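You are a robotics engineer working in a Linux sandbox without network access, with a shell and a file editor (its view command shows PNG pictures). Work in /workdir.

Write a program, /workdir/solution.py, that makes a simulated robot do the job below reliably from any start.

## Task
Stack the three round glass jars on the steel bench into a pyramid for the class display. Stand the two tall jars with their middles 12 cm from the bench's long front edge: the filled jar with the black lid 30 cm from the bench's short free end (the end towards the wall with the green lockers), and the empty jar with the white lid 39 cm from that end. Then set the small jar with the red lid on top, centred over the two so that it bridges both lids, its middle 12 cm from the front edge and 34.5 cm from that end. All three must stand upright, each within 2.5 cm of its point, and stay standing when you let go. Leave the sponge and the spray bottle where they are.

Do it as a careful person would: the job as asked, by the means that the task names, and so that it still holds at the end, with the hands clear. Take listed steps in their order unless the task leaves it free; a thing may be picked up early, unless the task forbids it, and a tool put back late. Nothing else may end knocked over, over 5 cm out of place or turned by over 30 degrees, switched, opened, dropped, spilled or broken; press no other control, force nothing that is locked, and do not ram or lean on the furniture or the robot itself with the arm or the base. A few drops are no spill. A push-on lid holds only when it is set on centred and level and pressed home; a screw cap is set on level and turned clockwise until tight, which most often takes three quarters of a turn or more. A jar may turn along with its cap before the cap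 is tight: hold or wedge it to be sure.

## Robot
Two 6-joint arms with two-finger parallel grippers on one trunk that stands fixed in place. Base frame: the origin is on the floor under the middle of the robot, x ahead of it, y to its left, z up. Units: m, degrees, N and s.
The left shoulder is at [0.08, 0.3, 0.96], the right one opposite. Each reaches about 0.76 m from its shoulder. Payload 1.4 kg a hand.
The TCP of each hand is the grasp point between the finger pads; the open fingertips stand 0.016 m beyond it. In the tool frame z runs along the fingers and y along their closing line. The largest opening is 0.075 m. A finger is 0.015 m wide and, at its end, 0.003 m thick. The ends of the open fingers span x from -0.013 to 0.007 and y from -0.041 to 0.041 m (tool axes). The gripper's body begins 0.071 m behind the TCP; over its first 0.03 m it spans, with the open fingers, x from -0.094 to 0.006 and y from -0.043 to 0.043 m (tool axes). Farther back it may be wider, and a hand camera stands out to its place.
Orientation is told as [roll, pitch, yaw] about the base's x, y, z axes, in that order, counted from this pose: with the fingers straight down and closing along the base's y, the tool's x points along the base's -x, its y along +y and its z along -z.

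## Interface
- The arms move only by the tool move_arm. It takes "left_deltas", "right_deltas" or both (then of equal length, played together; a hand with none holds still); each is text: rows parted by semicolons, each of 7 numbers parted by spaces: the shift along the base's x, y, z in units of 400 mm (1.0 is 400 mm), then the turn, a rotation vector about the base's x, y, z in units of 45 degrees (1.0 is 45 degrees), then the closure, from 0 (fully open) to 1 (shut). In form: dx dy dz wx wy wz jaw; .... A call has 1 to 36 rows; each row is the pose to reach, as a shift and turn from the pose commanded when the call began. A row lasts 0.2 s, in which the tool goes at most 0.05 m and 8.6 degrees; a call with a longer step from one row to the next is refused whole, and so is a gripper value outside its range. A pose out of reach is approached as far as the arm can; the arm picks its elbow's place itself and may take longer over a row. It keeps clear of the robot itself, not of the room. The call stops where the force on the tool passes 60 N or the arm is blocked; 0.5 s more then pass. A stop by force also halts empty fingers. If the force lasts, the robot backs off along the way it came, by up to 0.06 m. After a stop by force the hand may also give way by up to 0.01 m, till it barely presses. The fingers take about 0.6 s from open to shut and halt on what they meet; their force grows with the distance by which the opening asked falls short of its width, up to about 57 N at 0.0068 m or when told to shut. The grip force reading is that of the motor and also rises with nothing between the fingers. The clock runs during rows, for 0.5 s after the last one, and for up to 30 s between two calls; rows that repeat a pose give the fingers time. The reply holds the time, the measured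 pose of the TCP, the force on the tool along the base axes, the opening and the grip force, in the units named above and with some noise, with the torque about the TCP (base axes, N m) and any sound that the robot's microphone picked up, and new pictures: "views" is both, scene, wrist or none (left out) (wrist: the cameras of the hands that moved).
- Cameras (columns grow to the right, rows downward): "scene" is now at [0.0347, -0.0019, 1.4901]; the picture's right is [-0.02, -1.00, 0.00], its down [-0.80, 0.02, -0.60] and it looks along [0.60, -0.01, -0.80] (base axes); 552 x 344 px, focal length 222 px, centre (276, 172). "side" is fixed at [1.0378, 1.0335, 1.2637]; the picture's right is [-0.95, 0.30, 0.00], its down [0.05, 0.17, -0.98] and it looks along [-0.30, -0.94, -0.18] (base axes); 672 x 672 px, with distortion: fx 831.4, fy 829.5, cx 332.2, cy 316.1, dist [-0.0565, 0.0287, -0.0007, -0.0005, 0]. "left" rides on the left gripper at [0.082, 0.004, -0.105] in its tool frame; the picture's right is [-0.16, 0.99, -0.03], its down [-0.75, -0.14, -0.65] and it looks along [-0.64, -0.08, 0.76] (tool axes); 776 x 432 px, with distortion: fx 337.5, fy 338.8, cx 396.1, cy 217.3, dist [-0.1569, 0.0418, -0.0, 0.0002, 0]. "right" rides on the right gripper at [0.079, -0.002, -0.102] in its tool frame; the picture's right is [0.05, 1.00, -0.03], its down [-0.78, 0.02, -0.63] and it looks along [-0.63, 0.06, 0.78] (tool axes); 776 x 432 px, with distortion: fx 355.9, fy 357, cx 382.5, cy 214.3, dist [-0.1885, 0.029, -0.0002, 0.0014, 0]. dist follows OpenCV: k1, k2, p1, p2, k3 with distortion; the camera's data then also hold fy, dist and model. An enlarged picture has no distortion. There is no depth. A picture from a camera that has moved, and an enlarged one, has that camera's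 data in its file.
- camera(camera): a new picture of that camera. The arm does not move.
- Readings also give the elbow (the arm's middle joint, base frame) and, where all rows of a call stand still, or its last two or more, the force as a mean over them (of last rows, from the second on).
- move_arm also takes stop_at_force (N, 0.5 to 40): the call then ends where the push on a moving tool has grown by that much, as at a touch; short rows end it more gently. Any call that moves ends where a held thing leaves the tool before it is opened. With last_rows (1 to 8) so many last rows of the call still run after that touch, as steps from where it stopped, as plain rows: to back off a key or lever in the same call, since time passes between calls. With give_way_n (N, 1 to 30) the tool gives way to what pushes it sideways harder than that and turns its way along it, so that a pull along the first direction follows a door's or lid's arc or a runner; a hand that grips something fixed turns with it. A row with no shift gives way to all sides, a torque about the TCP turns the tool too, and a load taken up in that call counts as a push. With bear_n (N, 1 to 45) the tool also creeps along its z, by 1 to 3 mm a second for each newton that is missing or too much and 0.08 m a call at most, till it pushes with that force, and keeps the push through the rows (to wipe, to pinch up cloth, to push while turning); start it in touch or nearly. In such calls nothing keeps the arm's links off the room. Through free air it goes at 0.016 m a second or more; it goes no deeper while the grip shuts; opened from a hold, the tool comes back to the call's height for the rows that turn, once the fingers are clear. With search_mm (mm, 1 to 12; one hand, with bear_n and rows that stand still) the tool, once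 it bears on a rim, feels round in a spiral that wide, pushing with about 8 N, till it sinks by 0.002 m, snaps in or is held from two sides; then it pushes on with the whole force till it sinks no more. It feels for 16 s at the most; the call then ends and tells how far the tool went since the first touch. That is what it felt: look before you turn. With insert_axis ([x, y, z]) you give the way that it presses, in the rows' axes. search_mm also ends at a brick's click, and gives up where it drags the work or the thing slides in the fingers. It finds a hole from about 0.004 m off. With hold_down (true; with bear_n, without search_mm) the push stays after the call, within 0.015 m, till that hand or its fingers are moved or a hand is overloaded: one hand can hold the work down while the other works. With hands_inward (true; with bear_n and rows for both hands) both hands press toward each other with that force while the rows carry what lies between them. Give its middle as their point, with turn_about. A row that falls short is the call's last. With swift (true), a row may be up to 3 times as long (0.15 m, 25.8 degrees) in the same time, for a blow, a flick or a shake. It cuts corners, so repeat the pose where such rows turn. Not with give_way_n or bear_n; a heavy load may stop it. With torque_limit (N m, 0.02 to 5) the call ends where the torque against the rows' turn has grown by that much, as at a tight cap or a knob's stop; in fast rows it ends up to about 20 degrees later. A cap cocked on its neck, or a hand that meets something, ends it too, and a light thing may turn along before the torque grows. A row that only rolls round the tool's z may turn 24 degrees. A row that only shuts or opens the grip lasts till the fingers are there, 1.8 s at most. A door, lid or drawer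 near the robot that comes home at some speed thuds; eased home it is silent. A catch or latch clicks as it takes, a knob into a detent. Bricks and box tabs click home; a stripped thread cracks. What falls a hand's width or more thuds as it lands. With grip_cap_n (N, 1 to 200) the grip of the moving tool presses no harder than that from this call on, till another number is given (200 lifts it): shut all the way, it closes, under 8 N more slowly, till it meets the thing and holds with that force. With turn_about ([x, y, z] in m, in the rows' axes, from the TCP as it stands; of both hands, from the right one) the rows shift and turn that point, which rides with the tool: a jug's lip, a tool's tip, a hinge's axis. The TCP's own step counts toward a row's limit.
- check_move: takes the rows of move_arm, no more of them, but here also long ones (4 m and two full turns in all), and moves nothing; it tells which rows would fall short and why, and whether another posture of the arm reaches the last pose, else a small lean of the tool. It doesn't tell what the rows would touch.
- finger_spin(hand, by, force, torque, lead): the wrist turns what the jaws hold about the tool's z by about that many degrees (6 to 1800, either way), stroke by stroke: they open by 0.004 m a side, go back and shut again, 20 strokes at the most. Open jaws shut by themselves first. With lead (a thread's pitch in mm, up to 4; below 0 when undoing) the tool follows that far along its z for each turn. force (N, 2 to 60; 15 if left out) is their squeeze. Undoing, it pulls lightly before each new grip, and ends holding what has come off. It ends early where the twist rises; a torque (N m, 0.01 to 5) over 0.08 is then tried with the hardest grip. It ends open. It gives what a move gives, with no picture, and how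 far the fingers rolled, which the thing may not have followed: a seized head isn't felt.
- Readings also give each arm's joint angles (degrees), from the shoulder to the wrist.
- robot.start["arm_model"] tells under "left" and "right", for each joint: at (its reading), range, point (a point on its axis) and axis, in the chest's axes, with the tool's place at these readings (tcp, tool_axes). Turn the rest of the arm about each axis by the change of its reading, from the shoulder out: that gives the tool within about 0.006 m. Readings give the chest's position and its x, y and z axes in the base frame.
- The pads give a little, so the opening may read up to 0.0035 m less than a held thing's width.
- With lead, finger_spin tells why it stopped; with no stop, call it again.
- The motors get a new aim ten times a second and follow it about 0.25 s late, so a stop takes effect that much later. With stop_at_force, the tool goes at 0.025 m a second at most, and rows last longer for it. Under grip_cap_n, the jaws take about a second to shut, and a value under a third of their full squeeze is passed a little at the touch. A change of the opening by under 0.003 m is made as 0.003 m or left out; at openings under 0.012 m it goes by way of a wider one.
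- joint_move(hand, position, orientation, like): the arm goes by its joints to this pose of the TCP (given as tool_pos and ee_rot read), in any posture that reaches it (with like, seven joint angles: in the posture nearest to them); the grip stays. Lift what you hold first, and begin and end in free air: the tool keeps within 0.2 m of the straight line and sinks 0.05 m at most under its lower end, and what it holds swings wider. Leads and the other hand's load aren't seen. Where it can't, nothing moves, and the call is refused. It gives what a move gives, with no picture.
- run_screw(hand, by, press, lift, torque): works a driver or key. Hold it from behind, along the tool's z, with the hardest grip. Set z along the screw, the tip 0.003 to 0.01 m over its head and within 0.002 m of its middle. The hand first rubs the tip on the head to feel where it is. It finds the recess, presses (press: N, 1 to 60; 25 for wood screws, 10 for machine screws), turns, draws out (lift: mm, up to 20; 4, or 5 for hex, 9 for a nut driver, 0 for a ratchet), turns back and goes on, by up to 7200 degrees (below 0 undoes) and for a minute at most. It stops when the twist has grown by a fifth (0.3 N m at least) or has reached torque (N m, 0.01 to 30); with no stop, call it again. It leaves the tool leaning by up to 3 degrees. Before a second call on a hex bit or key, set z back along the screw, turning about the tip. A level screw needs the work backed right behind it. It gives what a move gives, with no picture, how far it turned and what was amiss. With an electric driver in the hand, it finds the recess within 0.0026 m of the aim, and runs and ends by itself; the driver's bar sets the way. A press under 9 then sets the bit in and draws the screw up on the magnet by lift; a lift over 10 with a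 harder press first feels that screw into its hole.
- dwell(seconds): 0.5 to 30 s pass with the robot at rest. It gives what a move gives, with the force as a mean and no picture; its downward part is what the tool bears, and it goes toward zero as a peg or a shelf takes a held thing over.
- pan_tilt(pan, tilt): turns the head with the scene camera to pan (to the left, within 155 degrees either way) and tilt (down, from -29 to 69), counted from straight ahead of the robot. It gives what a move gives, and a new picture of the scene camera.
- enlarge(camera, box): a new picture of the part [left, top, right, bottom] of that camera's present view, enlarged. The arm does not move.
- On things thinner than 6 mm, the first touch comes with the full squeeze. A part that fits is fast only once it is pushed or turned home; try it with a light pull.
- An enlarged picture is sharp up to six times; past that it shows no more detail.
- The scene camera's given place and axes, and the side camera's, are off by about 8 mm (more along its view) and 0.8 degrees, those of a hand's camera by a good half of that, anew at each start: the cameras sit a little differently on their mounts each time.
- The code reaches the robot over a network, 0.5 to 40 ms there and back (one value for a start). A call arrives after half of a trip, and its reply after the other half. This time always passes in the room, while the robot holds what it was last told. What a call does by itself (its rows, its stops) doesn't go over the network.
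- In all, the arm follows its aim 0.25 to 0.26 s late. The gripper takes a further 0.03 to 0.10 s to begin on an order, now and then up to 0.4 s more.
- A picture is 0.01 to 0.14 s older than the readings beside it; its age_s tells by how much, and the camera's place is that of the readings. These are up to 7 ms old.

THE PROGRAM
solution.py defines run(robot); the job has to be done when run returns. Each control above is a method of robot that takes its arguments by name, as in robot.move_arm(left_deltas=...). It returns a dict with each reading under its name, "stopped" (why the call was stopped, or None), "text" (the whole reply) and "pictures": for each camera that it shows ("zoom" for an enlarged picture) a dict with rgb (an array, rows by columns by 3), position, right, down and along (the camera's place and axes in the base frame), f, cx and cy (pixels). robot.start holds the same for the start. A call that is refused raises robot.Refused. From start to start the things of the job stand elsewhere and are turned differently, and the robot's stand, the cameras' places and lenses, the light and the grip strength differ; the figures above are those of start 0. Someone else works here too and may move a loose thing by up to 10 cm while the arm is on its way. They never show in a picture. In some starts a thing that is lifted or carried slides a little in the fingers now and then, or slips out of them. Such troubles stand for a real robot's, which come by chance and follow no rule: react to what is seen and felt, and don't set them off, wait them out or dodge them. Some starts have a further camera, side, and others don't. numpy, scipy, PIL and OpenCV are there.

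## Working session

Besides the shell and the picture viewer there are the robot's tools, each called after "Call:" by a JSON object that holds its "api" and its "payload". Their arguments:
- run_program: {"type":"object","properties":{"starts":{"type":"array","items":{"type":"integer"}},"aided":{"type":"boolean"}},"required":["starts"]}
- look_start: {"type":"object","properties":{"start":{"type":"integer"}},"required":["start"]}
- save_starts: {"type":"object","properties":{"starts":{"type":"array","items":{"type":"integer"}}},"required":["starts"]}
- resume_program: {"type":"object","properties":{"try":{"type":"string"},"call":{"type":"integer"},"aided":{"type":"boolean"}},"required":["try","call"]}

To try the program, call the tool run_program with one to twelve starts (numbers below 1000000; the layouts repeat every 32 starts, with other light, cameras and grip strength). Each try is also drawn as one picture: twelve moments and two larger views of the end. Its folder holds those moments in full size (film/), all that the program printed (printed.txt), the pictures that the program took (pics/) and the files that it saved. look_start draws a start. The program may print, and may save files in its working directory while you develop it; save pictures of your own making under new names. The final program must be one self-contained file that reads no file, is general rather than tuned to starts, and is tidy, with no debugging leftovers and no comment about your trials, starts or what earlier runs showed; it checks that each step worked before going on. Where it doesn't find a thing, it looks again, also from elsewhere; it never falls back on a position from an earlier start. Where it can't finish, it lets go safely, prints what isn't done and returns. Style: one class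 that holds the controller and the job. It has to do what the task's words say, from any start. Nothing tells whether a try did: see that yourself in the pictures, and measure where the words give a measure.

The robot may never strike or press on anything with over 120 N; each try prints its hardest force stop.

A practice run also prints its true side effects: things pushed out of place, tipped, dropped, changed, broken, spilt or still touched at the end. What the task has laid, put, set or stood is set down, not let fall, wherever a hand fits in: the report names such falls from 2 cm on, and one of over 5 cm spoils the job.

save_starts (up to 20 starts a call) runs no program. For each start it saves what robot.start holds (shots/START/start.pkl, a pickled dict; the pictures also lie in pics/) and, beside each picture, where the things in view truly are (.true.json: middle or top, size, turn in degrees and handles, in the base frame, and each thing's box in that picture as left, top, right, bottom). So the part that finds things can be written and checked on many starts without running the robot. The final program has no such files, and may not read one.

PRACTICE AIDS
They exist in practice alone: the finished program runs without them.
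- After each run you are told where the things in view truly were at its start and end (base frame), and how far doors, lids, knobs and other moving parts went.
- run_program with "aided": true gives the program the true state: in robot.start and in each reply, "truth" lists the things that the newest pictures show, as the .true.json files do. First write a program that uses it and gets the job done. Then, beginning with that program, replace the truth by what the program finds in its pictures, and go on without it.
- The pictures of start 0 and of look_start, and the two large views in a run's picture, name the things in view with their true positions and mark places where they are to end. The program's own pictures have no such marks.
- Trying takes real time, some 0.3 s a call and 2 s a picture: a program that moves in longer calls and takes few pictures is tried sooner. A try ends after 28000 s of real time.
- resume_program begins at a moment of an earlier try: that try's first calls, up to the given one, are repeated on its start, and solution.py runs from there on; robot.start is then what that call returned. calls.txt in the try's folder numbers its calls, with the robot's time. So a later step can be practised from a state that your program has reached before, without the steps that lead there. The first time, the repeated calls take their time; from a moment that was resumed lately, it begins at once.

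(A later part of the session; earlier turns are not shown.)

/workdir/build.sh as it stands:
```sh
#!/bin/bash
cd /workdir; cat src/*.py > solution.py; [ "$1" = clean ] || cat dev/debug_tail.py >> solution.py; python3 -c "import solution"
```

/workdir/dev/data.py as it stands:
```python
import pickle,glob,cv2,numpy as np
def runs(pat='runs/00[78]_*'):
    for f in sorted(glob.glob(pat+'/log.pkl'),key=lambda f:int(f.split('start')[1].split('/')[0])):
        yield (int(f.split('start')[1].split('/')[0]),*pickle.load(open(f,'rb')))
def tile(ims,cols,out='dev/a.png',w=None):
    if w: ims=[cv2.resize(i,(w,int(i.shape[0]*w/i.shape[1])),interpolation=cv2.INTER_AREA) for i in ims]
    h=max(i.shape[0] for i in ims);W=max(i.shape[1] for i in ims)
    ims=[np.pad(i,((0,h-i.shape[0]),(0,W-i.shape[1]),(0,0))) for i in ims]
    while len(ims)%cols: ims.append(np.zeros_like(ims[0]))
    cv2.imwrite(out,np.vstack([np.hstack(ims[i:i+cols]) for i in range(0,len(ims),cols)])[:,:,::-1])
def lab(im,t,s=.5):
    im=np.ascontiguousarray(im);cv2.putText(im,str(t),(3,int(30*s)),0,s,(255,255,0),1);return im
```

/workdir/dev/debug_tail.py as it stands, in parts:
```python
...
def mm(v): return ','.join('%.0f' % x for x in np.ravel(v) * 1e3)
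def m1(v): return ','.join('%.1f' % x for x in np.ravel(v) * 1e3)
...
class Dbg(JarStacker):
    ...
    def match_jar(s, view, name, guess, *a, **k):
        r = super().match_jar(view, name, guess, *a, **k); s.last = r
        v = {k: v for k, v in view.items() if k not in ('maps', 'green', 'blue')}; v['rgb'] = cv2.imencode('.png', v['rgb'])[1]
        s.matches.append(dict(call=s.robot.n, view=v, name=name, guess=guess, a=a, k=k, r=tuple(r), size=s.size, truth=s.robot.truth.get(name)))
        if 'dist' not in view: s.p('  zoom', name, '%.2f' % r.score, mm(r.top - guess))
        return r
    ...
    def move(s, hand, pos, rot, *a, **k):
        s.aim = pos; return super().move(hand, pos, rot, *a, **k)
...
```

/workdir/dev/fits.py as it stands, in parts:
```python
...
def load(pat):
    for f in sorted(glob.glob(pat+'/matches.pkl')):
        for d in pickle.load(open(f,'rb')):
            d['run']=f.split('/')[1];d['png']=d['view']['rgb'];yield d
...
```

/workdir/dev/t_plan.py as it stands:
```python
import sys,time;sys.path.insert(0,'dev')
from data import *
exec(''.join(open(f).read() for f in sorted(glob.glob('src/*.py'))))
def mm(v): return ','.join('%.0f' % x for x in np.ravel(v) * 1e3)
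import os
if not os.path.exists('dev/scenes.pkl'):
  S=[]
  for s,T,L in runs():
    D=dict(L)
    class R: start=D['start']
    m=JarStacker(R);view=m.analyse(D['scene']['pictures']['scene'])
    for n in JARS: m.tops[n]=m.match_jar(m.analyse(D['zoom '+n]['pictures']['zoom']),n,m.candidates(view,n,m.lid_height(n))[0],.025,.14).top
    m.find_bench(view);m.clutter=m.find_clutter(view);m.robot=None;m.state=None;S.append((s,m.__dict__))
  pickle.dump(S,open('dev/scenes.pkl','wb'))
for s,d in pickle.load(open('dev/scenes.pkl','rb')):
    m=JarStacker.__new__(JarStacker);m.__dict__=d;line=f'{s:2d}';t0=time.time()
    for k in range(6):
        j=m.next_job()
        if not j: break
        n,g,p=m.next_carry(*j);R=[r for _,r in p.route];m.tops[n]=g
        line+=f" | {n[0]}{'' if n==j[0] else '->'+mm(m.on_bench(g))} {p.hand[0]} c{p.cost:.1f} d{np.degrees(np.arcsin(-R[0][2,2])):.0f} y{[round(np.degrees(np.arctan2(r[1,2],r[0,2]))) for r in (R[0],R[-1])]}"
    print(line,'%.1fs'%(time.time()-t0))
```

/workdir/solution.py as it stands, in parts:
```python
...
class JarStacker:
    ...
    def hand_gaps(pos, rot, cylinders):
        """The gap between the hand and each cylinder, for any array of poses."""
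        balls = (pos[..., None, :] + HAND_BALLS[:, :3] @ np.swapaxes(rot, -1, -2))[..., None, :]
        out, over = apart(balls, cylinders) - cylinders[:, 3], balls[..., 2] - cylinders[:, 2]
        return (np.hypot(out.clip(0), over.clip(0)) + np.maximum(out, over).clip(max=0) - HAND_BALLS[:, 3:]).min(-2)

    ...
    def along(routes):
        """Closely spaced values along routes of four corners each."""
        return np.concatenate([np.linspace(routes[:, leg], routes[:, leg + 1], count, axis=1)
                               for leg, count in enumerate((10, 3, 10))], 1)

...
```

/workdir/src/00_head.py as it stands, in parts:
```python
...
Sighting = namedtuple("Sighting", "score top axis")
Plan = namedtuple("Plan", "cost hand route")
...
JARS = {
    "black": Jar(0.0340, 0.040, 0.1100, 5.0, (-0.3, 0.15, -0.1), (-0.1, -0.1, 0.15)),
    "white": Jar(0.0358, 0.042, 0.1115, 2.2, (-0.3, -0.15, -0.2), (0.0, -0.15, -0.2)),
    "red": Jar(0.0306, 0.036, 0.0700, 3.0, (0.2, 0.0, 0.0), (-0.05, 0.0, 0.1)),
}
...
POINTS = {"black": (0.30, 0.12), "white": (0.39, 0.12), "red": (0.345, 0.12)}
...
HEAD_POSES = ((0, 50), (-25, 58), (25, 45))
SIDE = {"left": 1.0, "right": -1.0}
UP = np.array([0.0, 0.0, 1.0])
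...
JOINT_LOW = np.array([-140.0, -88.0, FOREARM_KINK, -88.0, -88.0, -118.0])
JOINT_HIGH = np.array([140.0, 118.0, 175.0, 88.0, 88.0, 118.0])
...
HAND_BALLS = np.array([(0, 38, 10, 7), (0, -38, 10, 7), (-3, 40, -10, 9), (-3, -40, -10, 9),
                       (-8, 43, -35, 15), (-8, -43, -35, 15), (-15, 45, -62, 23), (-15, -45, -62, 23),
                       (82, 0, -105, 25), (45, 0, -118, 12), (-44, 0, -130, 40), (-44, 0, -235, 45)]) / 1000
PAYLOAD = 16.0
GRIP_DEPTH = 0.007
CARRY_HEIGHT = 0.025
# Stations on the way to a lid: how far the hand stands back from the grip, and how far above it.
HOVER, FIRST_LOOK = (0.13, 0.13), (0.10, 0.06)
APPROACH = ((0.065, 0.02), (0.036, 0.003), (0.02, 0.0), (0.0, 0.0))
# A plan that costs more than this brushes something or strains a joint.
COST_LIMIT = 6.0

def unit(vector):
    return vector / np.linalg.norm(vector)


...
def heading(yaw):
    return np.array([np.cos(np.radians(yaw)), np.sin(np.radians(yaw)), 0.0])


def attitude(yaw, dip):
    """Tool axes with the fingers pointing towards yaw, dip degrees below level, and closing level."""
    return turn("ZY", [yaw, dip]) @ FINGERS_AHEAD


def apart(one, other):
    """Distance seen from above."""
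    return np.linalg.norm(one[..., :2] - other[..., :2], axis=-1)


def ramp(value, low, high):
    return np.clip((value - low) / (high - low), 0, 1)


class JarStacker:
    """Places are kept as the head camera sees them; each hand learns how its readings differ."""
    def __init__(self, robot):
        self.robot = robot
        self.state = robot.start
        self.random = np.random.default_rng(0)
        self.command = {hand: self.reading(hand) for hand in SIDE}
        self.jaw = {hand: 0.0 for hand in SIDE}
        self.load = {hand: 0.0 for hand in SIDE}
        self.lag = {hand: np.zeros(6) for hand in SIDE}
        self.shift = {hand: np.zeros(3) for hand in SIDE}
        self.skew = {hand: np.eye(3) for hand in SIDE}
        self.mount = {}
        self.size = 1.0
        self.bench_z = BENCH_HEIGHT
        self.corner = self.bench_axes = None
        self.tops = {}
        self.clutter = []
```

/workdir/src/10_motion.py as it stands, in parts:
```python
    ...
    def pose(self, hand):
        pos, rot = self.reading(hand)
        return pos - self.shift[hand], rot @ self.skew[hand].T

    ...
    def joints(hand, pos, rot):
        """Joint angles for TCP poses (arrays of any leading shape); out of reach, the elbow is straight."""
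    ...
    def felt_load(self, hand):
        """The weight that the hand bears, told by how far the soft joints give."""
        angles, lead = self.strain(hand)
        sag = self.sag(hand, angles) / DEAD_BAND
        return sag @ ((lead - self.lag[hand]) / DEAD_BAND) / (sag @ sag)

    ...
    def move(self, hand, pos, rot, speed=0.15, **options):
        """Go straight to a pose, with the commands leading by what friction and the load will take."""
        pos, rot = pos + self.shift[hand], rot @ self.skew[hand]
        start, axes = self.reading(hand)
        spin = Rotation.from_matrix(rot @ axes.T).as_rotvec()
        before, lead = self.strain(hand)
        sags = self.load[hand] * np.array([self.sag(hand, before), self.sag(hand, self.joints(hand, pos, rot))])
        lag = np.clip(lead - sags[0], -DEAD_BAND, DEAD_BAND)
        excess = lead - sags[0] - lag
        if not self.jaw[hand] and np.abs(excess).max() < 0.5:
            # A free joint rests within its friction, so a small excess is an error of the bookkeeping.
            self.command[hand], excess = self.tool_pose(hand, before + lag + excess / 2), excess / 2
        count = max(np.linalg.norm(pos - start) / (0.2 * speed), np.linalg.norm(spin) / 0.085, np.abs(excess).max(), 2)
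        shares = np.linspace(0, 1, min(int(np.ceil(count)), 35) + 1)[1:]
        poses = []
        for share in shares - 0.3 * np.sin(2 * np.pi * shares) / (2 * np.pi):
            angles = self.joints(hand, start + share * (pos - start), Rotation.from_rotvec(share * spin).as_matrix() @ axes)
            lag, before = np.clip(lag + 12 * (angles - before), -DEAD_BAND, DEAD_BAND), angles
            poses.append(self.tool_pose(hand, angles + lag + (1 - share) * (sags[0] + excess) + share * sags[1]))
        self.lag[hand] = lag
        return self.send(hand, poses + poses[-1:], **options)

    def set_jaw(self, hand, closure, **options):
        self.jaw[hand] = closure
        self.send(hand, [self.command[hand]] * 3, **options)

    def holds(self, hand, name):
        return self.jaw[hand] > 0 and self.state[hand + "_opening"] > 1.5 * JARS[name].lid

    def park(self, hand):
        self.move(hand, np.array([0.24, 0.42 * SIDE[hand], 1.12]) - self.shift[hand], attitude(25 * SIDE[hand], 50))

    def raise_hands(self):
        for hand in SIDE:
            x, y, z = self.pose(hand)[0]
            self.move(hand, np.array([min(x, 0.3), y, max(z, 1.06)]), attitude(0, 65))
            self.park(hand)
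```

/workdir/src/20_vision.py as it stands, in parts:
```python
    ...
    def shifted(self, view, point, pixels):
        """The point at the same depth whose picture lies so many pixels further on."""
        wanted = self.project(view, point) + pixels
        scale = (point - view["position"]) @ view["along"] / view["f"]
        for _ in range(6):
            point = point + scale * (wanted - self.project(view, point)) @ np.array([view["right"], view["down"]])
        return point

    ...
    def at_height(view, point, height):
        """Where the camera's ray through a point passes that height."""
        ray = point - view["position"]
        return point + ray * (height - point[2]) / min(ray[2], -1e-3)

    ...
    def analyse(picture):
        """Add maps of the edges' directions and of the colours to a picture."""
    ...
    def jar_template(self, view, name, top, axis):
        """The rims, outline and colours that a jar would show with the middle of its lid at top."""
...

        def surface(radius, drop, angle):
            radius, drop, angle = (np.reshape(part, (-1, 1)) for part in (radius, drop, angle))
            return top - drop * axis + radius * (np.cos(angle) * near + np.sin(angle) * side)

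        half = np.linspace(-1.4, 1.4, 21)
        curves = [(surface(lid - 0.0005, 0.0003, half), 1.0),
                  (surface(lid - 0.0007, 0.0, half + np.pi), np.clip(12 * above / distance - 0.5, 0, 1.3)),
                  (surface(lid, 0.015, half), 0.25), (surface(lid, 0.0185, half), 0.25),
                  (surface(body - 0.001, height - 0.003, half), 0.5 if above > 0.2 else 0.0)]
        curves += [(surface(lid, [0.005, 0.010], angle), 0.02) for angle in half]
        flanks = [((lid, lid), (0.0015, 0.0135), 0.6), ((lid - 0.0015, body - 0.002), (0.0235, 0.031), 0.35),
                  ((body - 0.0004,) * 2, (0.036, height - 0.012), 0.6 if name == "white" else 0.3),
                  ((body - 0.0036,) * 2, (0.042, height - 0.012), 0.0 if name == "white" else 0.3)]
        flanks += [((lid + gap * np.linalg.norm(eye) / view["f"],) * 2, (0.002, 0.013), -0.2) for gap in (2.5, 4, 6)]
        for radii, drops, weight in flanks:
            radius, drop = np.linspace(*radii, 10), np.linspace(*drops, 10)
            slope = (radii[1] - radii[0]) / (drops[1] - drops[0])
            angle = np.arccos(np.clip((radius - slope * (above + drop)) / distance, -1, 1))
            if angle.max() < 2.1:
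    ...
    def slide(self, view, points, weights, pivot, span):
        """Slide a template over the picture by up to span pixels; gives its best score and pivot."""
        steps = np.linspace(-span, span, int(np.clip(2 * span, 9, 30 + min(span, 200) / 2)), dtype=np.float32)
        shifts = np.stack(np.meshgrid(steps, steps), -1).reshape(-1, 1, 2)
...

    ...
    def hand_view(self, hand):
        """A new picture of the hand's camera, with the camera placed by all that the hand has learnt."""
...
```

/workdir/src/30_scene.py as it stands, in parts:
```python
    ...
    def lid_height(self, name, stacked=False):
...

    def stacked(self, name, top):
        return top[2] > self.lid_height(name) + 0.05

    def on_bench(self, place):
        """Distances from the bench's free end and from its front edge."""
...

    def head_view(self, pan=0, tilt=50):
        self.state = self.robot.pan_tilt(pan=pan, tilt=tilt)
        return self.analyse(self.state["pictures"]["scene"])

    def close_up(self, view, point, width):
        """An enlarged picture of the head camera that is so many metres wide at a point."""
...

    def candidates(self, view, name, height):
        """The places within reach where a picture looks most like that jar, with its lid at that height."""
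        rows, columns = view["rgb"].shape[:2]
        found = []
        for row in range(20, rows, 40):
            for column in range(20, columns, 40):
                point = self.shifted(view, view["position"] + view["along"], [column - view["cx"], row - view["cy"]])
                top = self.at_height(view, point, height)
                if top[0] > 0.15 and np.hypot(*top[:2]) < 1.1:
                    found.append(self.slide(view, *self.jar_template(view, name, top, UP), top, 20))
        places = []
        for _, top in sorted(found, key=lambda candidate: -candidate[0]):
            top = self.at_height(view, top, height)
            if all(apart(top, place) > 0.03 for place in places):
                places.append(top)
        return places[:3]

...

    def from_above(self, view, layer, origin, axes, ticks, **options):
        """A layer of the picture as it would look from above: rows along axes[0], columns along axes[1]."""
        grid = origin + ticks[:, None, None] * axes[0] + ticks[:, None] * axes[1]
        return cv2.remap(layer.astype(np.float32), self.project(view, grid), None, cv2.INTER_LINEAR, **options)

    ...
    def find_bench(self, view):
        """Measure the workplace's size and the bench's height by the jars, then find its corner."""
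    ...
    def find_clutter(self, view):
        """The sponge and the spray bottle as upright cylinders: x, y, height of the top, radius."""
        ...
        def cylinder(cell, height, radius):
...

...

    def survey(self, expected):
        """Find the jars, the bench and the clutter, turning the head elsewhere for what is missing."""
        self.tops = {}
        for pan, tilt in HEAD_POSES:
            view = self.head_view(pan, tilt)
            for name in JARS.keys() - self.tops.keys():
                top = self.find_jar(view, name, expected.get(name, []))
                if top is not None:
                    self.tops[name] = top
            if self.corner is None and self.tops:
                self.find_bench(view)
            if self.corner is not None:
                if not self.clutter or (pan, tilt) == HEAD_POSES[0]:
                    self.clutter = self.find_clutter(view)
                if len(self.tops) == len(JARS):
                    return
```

```bash
cd /workdir && python3 - <<'E'
import sys;sys.path.insert(0,'dev');from ed import sub
sub('00',"0.1100, 5.0","0.1100, 3.5");sub('00',"0.1115, 2.2","0.1115, 1.3")
sub('00',"GRIP_DEPTH = 0.007\nCARRY_HEIGHT = 0.025","GRIP_DEPTH = 0.012\nCARRY_HEIGHT = 0.03")
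sub('00',"HOVER, FIRST_LOOK = (0.13, 0.13), (0.10, 0.06)\nAPPROACH = ((0.065, 0.02), (0.036, 0.003),","HOVER = (0.13, 0.13)\nFIRST_LOOKS = ((0.11, 0.06), (0.15, 0.05), (0.09, 0.04))\nAPPROACH = ((0.068, 0.022), (0.036, 0.0),")
sub('00',"        self.tops = {}\n","        self.tops, self.axes = {}, {}\n")
sub('20',"(surface(lid, 0.0185, half), 0.25)","(surface(lid, 0.0182, half), 0.4)")
sub('20',"(0.0015, 0.0135), 0.6)","(0.0015, 0.0135), 0.8)")
s=open('src/30_scene.py').read()
a=s.index("    def candidates(");b=s.index("    def from_above(")
s=s[:a]+'''    def candidates(self, view, name, height, axes=(UP,)):
        """The places within reach where a picture looks most like that jar, with its lid at that height."""
        rows, columns = view["rgb"].shape[:2]
        found = []
        for row in range(20, rows, 40):
            for column in range(20, columns, 40):
                point = self.shifted(view, view["position"] + view["along"], [column - view["cx"], row - view["cy"]])
                top = self.at_height(view, point, height)
                if top[0] > 0.15 and np.hypot(*top[:2]) < 1.1 and (self.corner is None or self.on_bench(top).min() > -0.05):
                    found += [Sighting(*self.slide(view, *self.jar_template(view, name, top, axis), top, 20), axis)
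                              for axis in axes]
        best = []
        for _, top, axis in sorted(found, key=lambda sighting: -sighting.score)[:20]:
            top = self.at_height(view, top, height)
            if all(apart(top, other) > 0.03 or axis @ other_axis < 0.8 for other, other_axis in best):
                best.append((top, axis))
        return best[:3]

    def guesses(self, view, name, expected):
        """Where to look for a jar: where it is expected, standing anywhere else, and at last on its side."""
        yield from ((top, UP) for top in expected)
        yield from self.candidates(view, name, self.lid_height(name))
        known = expected or list(self.tops.values())
        closer = self.close_up(view, np.mean(known, 0), 0.75) if known else view
        yield from self.candidates(closer, name, self.lid_height(name))
        if self.corner is not None:
            for picture in (closer, view):
                yield from self.candidates(picture, name, self.bench_z + JARS[name].body,
                                           [heading(yaw) for yaw in range(0, 360, 15)])

    def find_jar(self, view, name, expected):
        """Note where a jar's lid is and which way it points, once a close-up shows the jar clearly."""
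        for guess, axis in self.guesses(view, name, expected):
            close = self.close_up(view, guess - axis * JARS[name].height / 2, 0.32)
            score, top, seen_axis = self.match_jar(close, name, guess, 0.025, 0.14 if self.corner is None else 0.02,
                                                   0.0 if axis[2] else 8.0, axis)
            if score > 0.36:
                if not axis[2]:
                    top, foot = (self.at_height(view, point, self.bench_z + JARS[name].body * self.size)
                                 for point in (top, top - 0.05 * seen_axis))
                    axis = unit((top - foot) * [1, 1, 0])
                elif self.corner is not None:
                    top = self.at_height(view, top, self.lid_height(name, self.stacked(name, top)))
                self.tops[name], self.axes[name] = top, axis
                return

'''+s[b:]
a=s.index("    def survey(")
s=s[:a]+'''    def survey(self, expected):
        """Find the jars, the bench and the clutter, turning the head elsewhere for what is missing."""
        self.tops, self.axes = {}, {}
        for pan, tilt in HEAD_POSES:
            view = self.head_view(pan, tilt)
            for name in JARS:
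                if name not in self.tops:
                    self.find_jar(view, name, expected.get(name, []))
            if self.corner is None and self.tops:
                self.find_bench(view)
            if self.corner is not None:
                if not self.clutter or (pan, tilt) == HEAD_POSES[0]:
                    self.clutter = self.find_clutter(view)
                if len(self.tops) == len(JARS):
                    return

    def others_moved(self, name):
        """Whether the head camera sees another jar standing away from where the survey found it."""
        others = [other for other in self.tops if other != name]
        if not others:
            return False
        view = self.close_up(self.view, np.mean([self.tops[other] for other in others], 0), 0.55)
        for other in others:
            for guess, _ in self.candidates(view, other, self.tops[other][2])[:1]:
                if apart(guess, self.tops[other]) > 0.012 and self.match_jar(view, other, guess, 0.005, 0.02).score > 0.42:
                    return True
        return False

'''
s=s.replace('''    def head_view(self, pan=0, tilt=50):
        self.state = self.robot.pan_tilt(pan=pan, tilt=tilt)
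        return self.analyse(self.state["pictures"]["scene"])
''','''    def head_view(self, pan, tilt):
        self.state = self.robot.pan_tilt(pan=pan, tilt=tilt)
        self.view = self.analyse(self.state["pictures"]["scene"])
        return self.view
''')
open('src/30_scene.py','w').write(s)
sub('00',"self.corner = self.bench_axes = None","self.view = self.corner = self.bench_axes = None")
E
cat > src/40_plan.py <<'E'
    # ---------------------------------------------------------------- planning a carry

    def obstacles(self, *without):
        """Upright cylinders (x, y, height of the top, radius) round the things; the last one is the bench."""
        cylinders = list(self.clutter)
        for name in self.tops.keys() - set(without):
            top, axis = self.tops[name], self.axes[name]
            lid, body, height = np.multiply(JARS[name][:3], self.size)
            if axis[2]:
                cylinders += [[*top, lid], [*(top - 0.022 * UP), body]]
            else:
                cylinders += [[*(top - drop * axis + body * UP), body] for drop in np.linspace(0.02, height - 0.02, 3)]
        return np.array(cylinders + [[0.0, 0.0, self.bench_z, 5.0]])

    @staticmethod
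    def station(grip, rot, axis, back, up):
        return grip - back * np.cross(rot[..., 1], axis) + up * UP

    def way_in(self, top, rot, axis=UP):
        """Points on the hand's way to a lid; before its first look it may be lower than it knows."""
        stations = (HOVER, (FIRST_LOOKS[0][0], FIRST_LOOKS[0][1] - 0.02), *APPROACH)
        return np.array([self.station(top - GRIP_DEPTH * axis, rot, axis, *station) for station in stations])

    @staticmethod
    def hand_gaps(pos, rot, cylinders):
        """The gap between the hand and each cylinder, for any array of poses."""
        balls = (pos[..., None, :] + HAND_BALLS[:, :3] @ np.swapaxes(rot, -1, -2))[..., None, :]
        out, over = apart(balls, cylinders) - cylinders[:, 3], balls[..., 2] - cylinders[:, 2]
        return (np.hypot(out.clip(0), over.clip(0)) + np.maximum(out, over).clip(max=0) - HAND_BALLS[:, 3:]).min(-2)

    def jar_gaps(self, name, grip, cylinders):
        """The gap between an upright jar held at grip and each cylinder."""
        foot = grip[..., None, 2] + GRIP_DEPTH - JARS[name].height * self.size
        return np.maximum(apart(grip[..., None, :], cylinders) - cylinders[:, 3] - JARS[name].body * self.size,
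                          foot - cylinders[:, 2])

    @staticmethod
    def gap_cost(gaps, enough):
        gap = gaps.min(-1, initial=enough)
        return 10 * ramp(gap, enough, 0) ** 3 - 500 * gap.clip(max=0)

    def pose_cost(self, hand, pos, rot, cylinders):
        angles = self.joints(hand, pos + self.shift[hand], rot @ self.skew[hand])
        room = (np.minimum(angles - JOINT_LOW, JOINT_HIGH - angles) * [3, 3, 1, 3, 3, 3]).min(-1)
        return 10 * ramp(room, 45, 8) ** 3 + HOPELESS * (room < 5) + self.gap_cost(self.hand_gaps(pos, rot, cylinders), 0.012)

    def attitudes(self, name, goal, cylinders):
        """The best hands and attitudes for taking a jar by its lid and leaving it upright at goal."""
        top, axis = self.tops[name], self.axes[name]
        tipped = Rotation.from_rotvec(np.cross(UP, axis) * 90, degrees=True).as_matrix()
        yaws = np.arange(-180, 180, 6)
        twist = (((yaws[:, None] - yaws + 180) % 360 - 180) / 50) ** 2
        found = []
        for dip in range(10, 47 if axis[2] else 75, 4):
            rots = np.array([attitude(yaw, dip) for yaw in yaws])
            for hand in SIDE:
                pick, place = (self.pose_cost(hand, self.way_in(*end), end[1], cylinders).max(0)
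                               + (self.joints(hand, *end[:2])[:, 4] / 45) ** 2
                               for end in ((top, tipped @ rots, axis), (goal, rots, UP)))
                cost = pick[:, None] + place + twist + ((dip - 36) / 25) ** 2
                for first, last in zip(*np.unravel_index(np.argsort(cost, None)[:12:4], cost.shape)):
                    found.append((cost[first, last], hand, tipped @ rots[first], rots[last]))
        return sorted(found, key=lambda option: option[0])[:24]

    @staticmethod
    def along(routes):
        """Closely spaced values along routes of four corners each."""
        return np.concatenate([np.linspace(routes[:, leg], routes[:, leg + 1], 10, axis=1) for leg in range(3)], 1)

    def routes(self, name, goal, cylinders):
        """The best ways for the grip: up, over to a point where it changes height, and on to above the goal."""
        start, goal = self.tops[name] - GRIP_DEPTH * self.axes[name], goal - GRIP_DEPTH * UP
        if not self.axes[name][2]:
            lifts = np.outer([0, 0.02, 0.01, 0.01], UP) + CARRY_HEIGHT * UP
            return np.array([[start, start, goal, goal]]) + lifts, np.zeros(1)
        ticks = np.arange(-0.2, 0.21, 0.02)
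        vias = (start + goal) / 2 + np.stack(np.meshgrid(ticks, ticks, 0), -1).reshape(-1, 3)
        routes = np.array([np.array([start, [x, y, start[2]], [x, y, goal[2]], goal]) + UP * lift
                           for x, y, _ in (start, *vias[self.on_bench(vias).min(1) > 0.11])
                           for lift in (CARRY_HEIGHT, 2 * CARRY_HEIGHT)])
        gaps = self.jar_gaps(name, self.along(routes), cylinders)
        legs, heights = apart(routes[:, 1:], routes[:, :-1]), routes[:, 1:, 2] - self.lid_height(name)
        cost = (self.gap_cost(gaps, 0.008)[:, 2:].max(1) + self.gap_cost(gaps, CARRY_HEIGHT).mean(1)
                + (legs * (1 + 40 * heights)).sum(1))
        order = np.argsort(cost)[:60]
        return routes[order], cost[order]

    def plan(self, name, goal, *ignored):
        """The best carry of a jar's lid to goal: a hand and the poses at the corners of its route."""
        cylinders = self.obstacles(name, *ignored)
        routes, route_costs = self.routes(name, goal, cylinders)
        travelled = np.cumsum(np.linalg.norm(np.diff(routes, axis=1, prepend=routes[:, :1]), axis=2), 1)
        shares = travelled / (travelled[:, -1:] + 1e-9) if self.axes[name][2] else np.array([[0.0, 0.0, 1.0, 1.0]])
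        points = self.along(routes)
        plans = []
        for cost, hand, first, last in self.attitudes(name, goal, cylinders):
            on_the_way = self.pose_cost(hand, points, between(first, last, self.along(shares)), cylinders)
            costs = cost + route_costs + on_the_way.max(1)
            best = costs.argmin()
            plans.append(Plan(costs[best], hand, list(zip(routes[best], between(first, last, shares[best])))))
        return min(plans, key=lambda plan: plan.cost)

    def free_spots(self, name, *carry):
        """Places near a jar that leave room for the pyramid and for another jar's carry (name, goal, plan)."""
        ticks = np.arange(-0.3, 0.31, 0.025)
        spots = self.tops[name] + np.stack(np.meshgrid(ticks, ticks, 0), -1).reshape(-1, 3)
        spots[:, 2] = self.lid_height(name)
        places = self.on_bench(spots)
        spots = spots[(places > 0.1).all(1) & (places < (0.72, 0.3)).all(1)]
        cylinders = np.c_[spots, np.full(len(spots), JARS[name].body)]
        gaps = [self.jar_gaps(name, spots - GRIP_DEPTH * UP, self.obstacles(name)[:-1]).T]
        gaps += [self.jar_gaps(tall, self.point(tall)[None], cylinders) for tall in TALL if tall != name]
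        if carry:
            other, goal, (_, _, route) = carry
            gaps.append(self.jar_gaps(other, self.along(np.array([[pos for pos, _ in route]]))[0], cylinders))
            for top, rot, axis in ((self.tops[other], route[0][1], self.axes[other]), (goal, route[-1][1], UP)):
                gaps.append(self.hand_gaps(self.way_in(top, rot, axis), rot, cylinders))
        cost = self.gap_cost(np.vstack(gaps).T, 0.05) + 4 * apart(spots, self.tops[name])
        return spots[np.argsort(cost)[:10:2]]

    def carries_aside(self, name, *carry):
        return [(name, spot, self.plan(name, spot)) for spot in self.free_spots(name, *carry)]

    def carries_towards(self, name, goal):
        """A jar's own carry and, if that is cramped, carries that first take another jar out of its way."""
        plan = self.plan(name, goal)
        carries = [(name, goal, plan)]
        for blocker in self.tops:
            if plan.cost > CRAMPED and blocker != name and not self.in_place(blocker):
                cleared = self.plan(name, goal, blocker)
                if cleared.cost < plan.cost - 2:
                    carries += self.carries_aside(blocker, name, goal, cleared)
        return carries

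E
cat > src/50_job.py <<'E'
    # ---------------------------------------------------------------- one carry

    def sight(self, hand, name, doubt, depth_doubt, lean=0.0):
        """Find the jar with the hand's camera and correct the hand's idea of its own pose by it."""
        top, axis = self.tops[name], self.axes[name]
        sighting = self.match_jar(self.hand_view(hand), name, top, doubt, depth_doubt, lean, axis)
        if sighting.score < 0.27:
            return False
        pos, rot = self.pose(hand)
        tilt = Rotation.from_rotvec(np.cross(axis, sighting.axis) * (lean > 0)).as_matrix()
        self.skew[hand] = rot.T @ tilt @ rot @ self.skew[hand]
        self.shift[hand] = self.shift[hand] + pos + (sighting.top - pos) @ tilt - top
        return True

    def reach(self, hand, name, rot):
        """Steer the open fingers round a lid; gives up if the jar is not where the survey saw it."""
        axis, trusted = self.axes[name], self.shift[hand]
        # Steep fingers stay higher on the lid, so that their tips keep off the jar's shoulder.
        grip = self.tops[name] - axis * (GRIP_DEPTH - 0.005 * ramp(-rot[:, 2] @ axis, 0.55, 0.85))
        frame = np.array([np.cross(rot[:, 1], axis), rot[:, 1], axis])
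        play = np.clip((OPENING / 2 - JARS[name].lid * self.size) / 2, 0.001, 0.002)
        if not (self.move(hand, self.station(grip, rot, axis, *HOVER), rot)
                and any(self.move(hand, self.station(grip, rot, axis, *look), rot, 0.08)
                        and self.sight(hand, name, 0.045, 0.04, lean=4.0) for look in FIRST_LOOKS)):
            return False
        for back, up in APPROACH:
            station, far = self.station(grip, rot, axis, back, up), back > 0.05
            allowed = 0.01 if far else np.array([0.005, play if back else 0.003, 0.004 if back else 0.0025])
            for _ in range(6):
                if apart(self.shift[hand], trusted) > 0.02 or not self.move(hand, station, rot, 0.06 if far else 0.03):
                    return False
                if not (self.sight(hand, name, 0.012, 0.012, lean=1.0) if far else self.sight(hand, name, 0.007, 0.0015)):
                    return False
                miss = (np.abs(frame @ (self.pose(hand)[0] - station)) / allowed).max()
                if miss < 1:
                    break
            if miss > 2:
                return False
        return True

    def bring(self, hand, name, pos, rot, speed):
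        """Bring the held jar to a pose, weighing it till it hangs at the right height."""
        for _ in range(9):
            if not (self.holds(hand, name) and self.move(hand, pos, rot, speed)):
                return False
            if abs(self.pose(hand)[0][2] - pos[2]) < 0.005:
                break
            self.load[hand] = np.clip(self.felt_load(hand), 0.0, PAYLOAD)
        return self.holds(hand, name)

    def slippage(self, hand, name, held):
        """How far the upright jar has slid down from where it was held in the fingers."""
        pos, rot = self.pose(hand)
        top = pos + rot @ held
        sighting = self.match_jar(self.hand_view(hand), name, top - 0.008 * UP, 0.014, 0.0015)
        return top[2] - sighting.top[2] if sighting.score > 0.27 else 0.0

    def set_down(self, hand, name, pos, rot, leeway=0.04):
        """Lower the jar till it stands and hand its weight over; fails if nothing bears it within leeway."""
        for height in pos[2] + np.append(0.008, np.arange(-0.008, -0.009 - leeway, -0.005)):
            if not (self.move(hand, np.append(pos[:2], height), rot, 0.03) and self.holds(hand, name)):
                return False
            if self.pose(hand)[0][2] > height + 0.007:
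                break
        else:
            return False
        self.move(hand, np.append(pos[:2], self.pose(hand)[0][2] - 0.002), rot)
        self.load[hand] = 0.0
        for _ in range(5):
            before = self.pose(hand)[0]
            if not self.move(hand, before - 0.001 * UP, rot) or self.pose(hand)[0][2] > before[2] - 0.004:
                break
        return True

    def deliver(self, name, goal, plan):
        """Close the fingers, follow the route and set the jar down, on the bench if the stack is not safe."""
        hand, (lifted, low, high, (above, rot)) = plan.hand, plan.route
        pos, axes = self.pose(hand)
        held = (self.tops[name] - pos) @ axes * [1, 0, 1]
        climbs = self.axes[name][2] and high[0][2] > low[0][2] + 0.05
        self.set_jaw(hand, 1.0)
        if not self.holds(hand, name):
            return
        self.load[hand] = JARS[name].weight
        self.move(hand, self.pose(hand)[0] + 0.002 * UP, lifted[1])
        if not (self.bring(hand, name, *lifted, 0.05) and self.follow(hand, name, lifted, low)):
            return
        if not (climbs and self.slippage(hand, name, held) > 0.006):
            if not self.follow(hand, name, low, high, (above, rot)):
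                return
            place = goal - rot @ held + self.slippage(hand, name, held) * UP
            if self.set_down(hand, name, place, rot, 0.02 if climbs else 0.04) or not climbs:
                return
            if not self.follow(hand, name, (place, rot), (above, rot), high, low):
                return
        self.set_down(hand, name, np.append(low[0][:2], pos[2] + self.slippage(hand, name, held)), low[1])

    def follow(self, hand, name, *corners):
        """Carry the jar from the first of these poses through the others."""
        return all(np.allclose(pos, before) or self.bring(hand, name, pos, rot, 0.1)
                   for (before, _), (pos, rot) in zip(corners, corners[1:]))

    def withdraw(self, hand):
        """Open the fingers, draw them off the lid and park the hand."""
        self.load[hand] = 0.0
        if self.jaw[hand]:
            self.set_jaw(hand, 0.0)
        pos, rot = self.pose(hand)
        self.move(hand, pos - 0.032 * rot[:, 2] + 0.005 * UP, rot, 0.04)
        clear = pos - 0.09 * rot[:, 2]
        self.move(hand, np.append(clear[:2], max(clear[2], self.bench_z + 0.24)), rot)
        self.park(hand)

    def carry(self, name, goal, plan):
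        """Take a jar by its lid, stand it at goal, and survey the bench to see what came of it."""
        hand, before = plan.hand, self.tops[name]
        trusted = self.shift[hand], self.skew[hand]
        expected = {other: [top] for other, top in self.tops.items()}
        reached = self.reach(hand, name, plan.route[0][1]) and not self.others_moved(name)
        if reached:
            self.deliver(name, goal, plan)
            expected[name].insert(0, goal)
        self.withdraw(hand)
        self.survey(expected)
        if not reached and (name not in self.tops or apart(self.tops[name], before) > 0.004):
            # The jar was moved meanwhile, so its sighting said nothing about the hand.
            self.shift[hand], self.skew[hand] = trusted

    # ---------------------------------------------------------------- the job

    def point(self, name):
        """Where the task wants the middle of a jar's lid."""
        return self.corner * [1, 1, 0] + POINTS[name] @ self.bench_axes + UP * self.lid_height(name, name == "red")

    def goal(self, name):
        """The jar's point, adjusted to the other jars: just clear of its neighbour, or centred on both lids."""
        goal, along = self.point(name), self.bench_axes[0]
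        if name == "red":
            return np.append((self.tops["black"] + self.tops["white"])[:2] / 2, goal[2])
        other, away = ("white", -along) if name == "black" else ("black", along)
        if self.in_place(other, 0.02):
            spacing = (goal - self.tops[other]) @ away
            return goal + away * (np.clip(spacing, 0.094, 0.097) - spacing)
        return goal + away * 0.002

    def in_place(self, name, tolerance=0.012):
        return (name in self.tops and self.axes[name][2] > 0 and apart(self.tops[name], self.point(name)) < tolerance
                and self.stacked(name, self.tops[name]) == (name == "red"))

    def next_carries(self):
        """Ways to get on with the first step that is not done; none if the pyramid stands or that jar is lost."""
        topped = "red" in self.tops and self.stacked("red", self.tops["red"])
        undone = [name for name in TALL if not self.in_place(name, 0.018 if topped else 0.012)]
        if undone and topped:
            return self.carries_aside("red") if undone[0] in self.tops else []
        if not undone and self.in_place("red", 0.018) and apart(self.tops["red"], self.goal("red")) < 0.013:
            return []
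        if not undone and not topped and apart(self.tops["black"], self.tops["white"]) > 0.104:
            undone = [max(TALL, key=lambda tall: apart(self.tops[tall], self.point(tall)))]
        name = undone[0] if undone else "red"
        if name not in self.tops:
            return []
        return self.carries_towards(name, self.goal(name)) if self.axes[name][2] else self.carries_aside(name)

    def stack(self):
        self.raise_hands()
        self.survey({})
        for _ in range(MOST_CARRIES):
            carries = self.next_carries() if self.corner is not None else []
            carries = [carry for carry in carries if carry[2].cost < HOPELESS]
            if not carries:
                return
            self.carry(*min(carries, key=lambda carry: carry[2].cost))

    def run(self):
        self.stack()
        undone = [name for name in JARS if self.corner is None or not self.in_place(name, 0.025)]
        for name in undone:
            print(f"Not done: the jar with the {name} lid is not seen standing at its point.")
        if not undone:
            print("The pyramid stands.")


def run(robot):
    JarStacker(robot).run()
E
python3 - <<'E'
import sys;sys.path.insert(0,'dev');from ed import sub
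sub('00',"# A plan that costs more than this brushes something or strains a joint.\nCOST_LIMIT = 6.0","# Costs from which a plan nearly brushes something, and from which it hits something or is out of reach.\nCRAMPED, HOPELESS = 6.0, 45.0\nMOST_CARRIES = 24")
sub('00',"PAYLOAD = 16.0","OPENING, PAYLOAD = 0.075, 16.0")
sub('00',"def apart(",'''def between(first, last, shares):
    """The attitudes that lie these shares of the way from one attitude to another."""
    spin = Rotation.from_matrix(last @ first.T).as_rotvec()
    return Rotation.from_rotvec(np.outer(shares, spin)).as_matrix().reshape(*np.shape(shares), 3, 3) @ first


def apart(''')
sub('10',"        spin = Rotation.from_matrix(rot @ axes.T).as_rotvec()\n","        spin = Rotation.from_matrix(rot @ axes.T).magnitude()\n")
sub('10',"np.linalg.norm(spin) / 0.085","spin / 0.085")
sub('10',"Rotation.from_rotvec(share * spin).as_matrix() @ axes)","between(axes, rot, share))")
f='dev/debug_tail.py'
sub(f,"""{'^' * int(s.stacked(n, t))}\"""","""{'^' * int(s.stacked(n, t))}{'' if s.axes[n][2] else ' LYING %.0f' % np.degrees(np.arctan2(s.axes[n][1], s.axes[n][0]))}\"""")
sub(f,"F = np.array([np.cross(rot[:, 1], UP), rot[:, 1], UP])","ax = s.axes[name]; F = np.array([np.cross(rot[:, 1], ax), rot[:, 1], ax])")
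sub(f,"GRIP_DEPTH * UP","GRIP_DEPTH * ax")
sub(f,"    def find_fingers(","""    def slippage(s, *a):
        r = super().slippage(*a); s.p('  slippage', m1(r), '%.2f' % s.last.score); return r
    def others_moved(s, *a):
        r = super().others_moved(*a)
        if r: s.p('OTHERS MOVED')
        return r
    def find_fingers(""")
s=open('dev/t_plan.py').read();s=s[:s.index("for s,d in pickle")]+'''def desc(m,n,g,p):
    R=[r for _,r in p.route];return f" | {n[0]}>{mm(m.on_bench(g))} {p.hand[0]} c{p.cost:.1f} d{np.degrees(np.arcsin(-R[-1][2,2])):.0f} via {mm(m.on_bench(p.route[1][0]))}"
def scenes():
  for s,d in pickle.load(open('dev/scenes.pkl','rb')):
    m=JarStacker.__new__(JarStacker);m.__dict__=d;m.axes={n:UP for n in JARS};yield s,m
if __name__=='__main__':
  for s,m in scenes():
    line=f'{s:2d}';t0=time.time()
    for k in range(6):
        j=m.next_carries()
        if not j: break
        n,g,p=min(j,key=lambda c:c[2].cost);m.tops[n]=g;line+=desc(m,n,g,p)
    if s in(0,1,11,15): print(line,'%.1fs'%(time.time()-t0))
    if s in(0,2):
      for pl in((.53,.12),(.5,.25)):
        line=''
        for yaw in range(0,360,30):
            m.tops['red']=m.corner+np.array(pl)@m.bench_axes+.036*UP;m.axes['red']=heading(yaw)
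            n,g,p=min(m.next_carries(),key=lambda c:c[2].cost);line+=f' {yaw}:{p.hand[0]}{p.cost:.0f}'
        print('lying',line)
'''
open('dev/t_plan.py','w').write(s)
E
./build.sh; time python3 dev/t_plan.py
```

```text
Traceback (most recent call last):
  File "/workdir/dev/t_plan.py", line 24, in <module>
    j=m.next_carries()
  File "<string>", line 832, in next_carries
NameError: name 'TALL' is not defined

real	0m0.296s
user	0m0.474s
sys	0m0.016s
```

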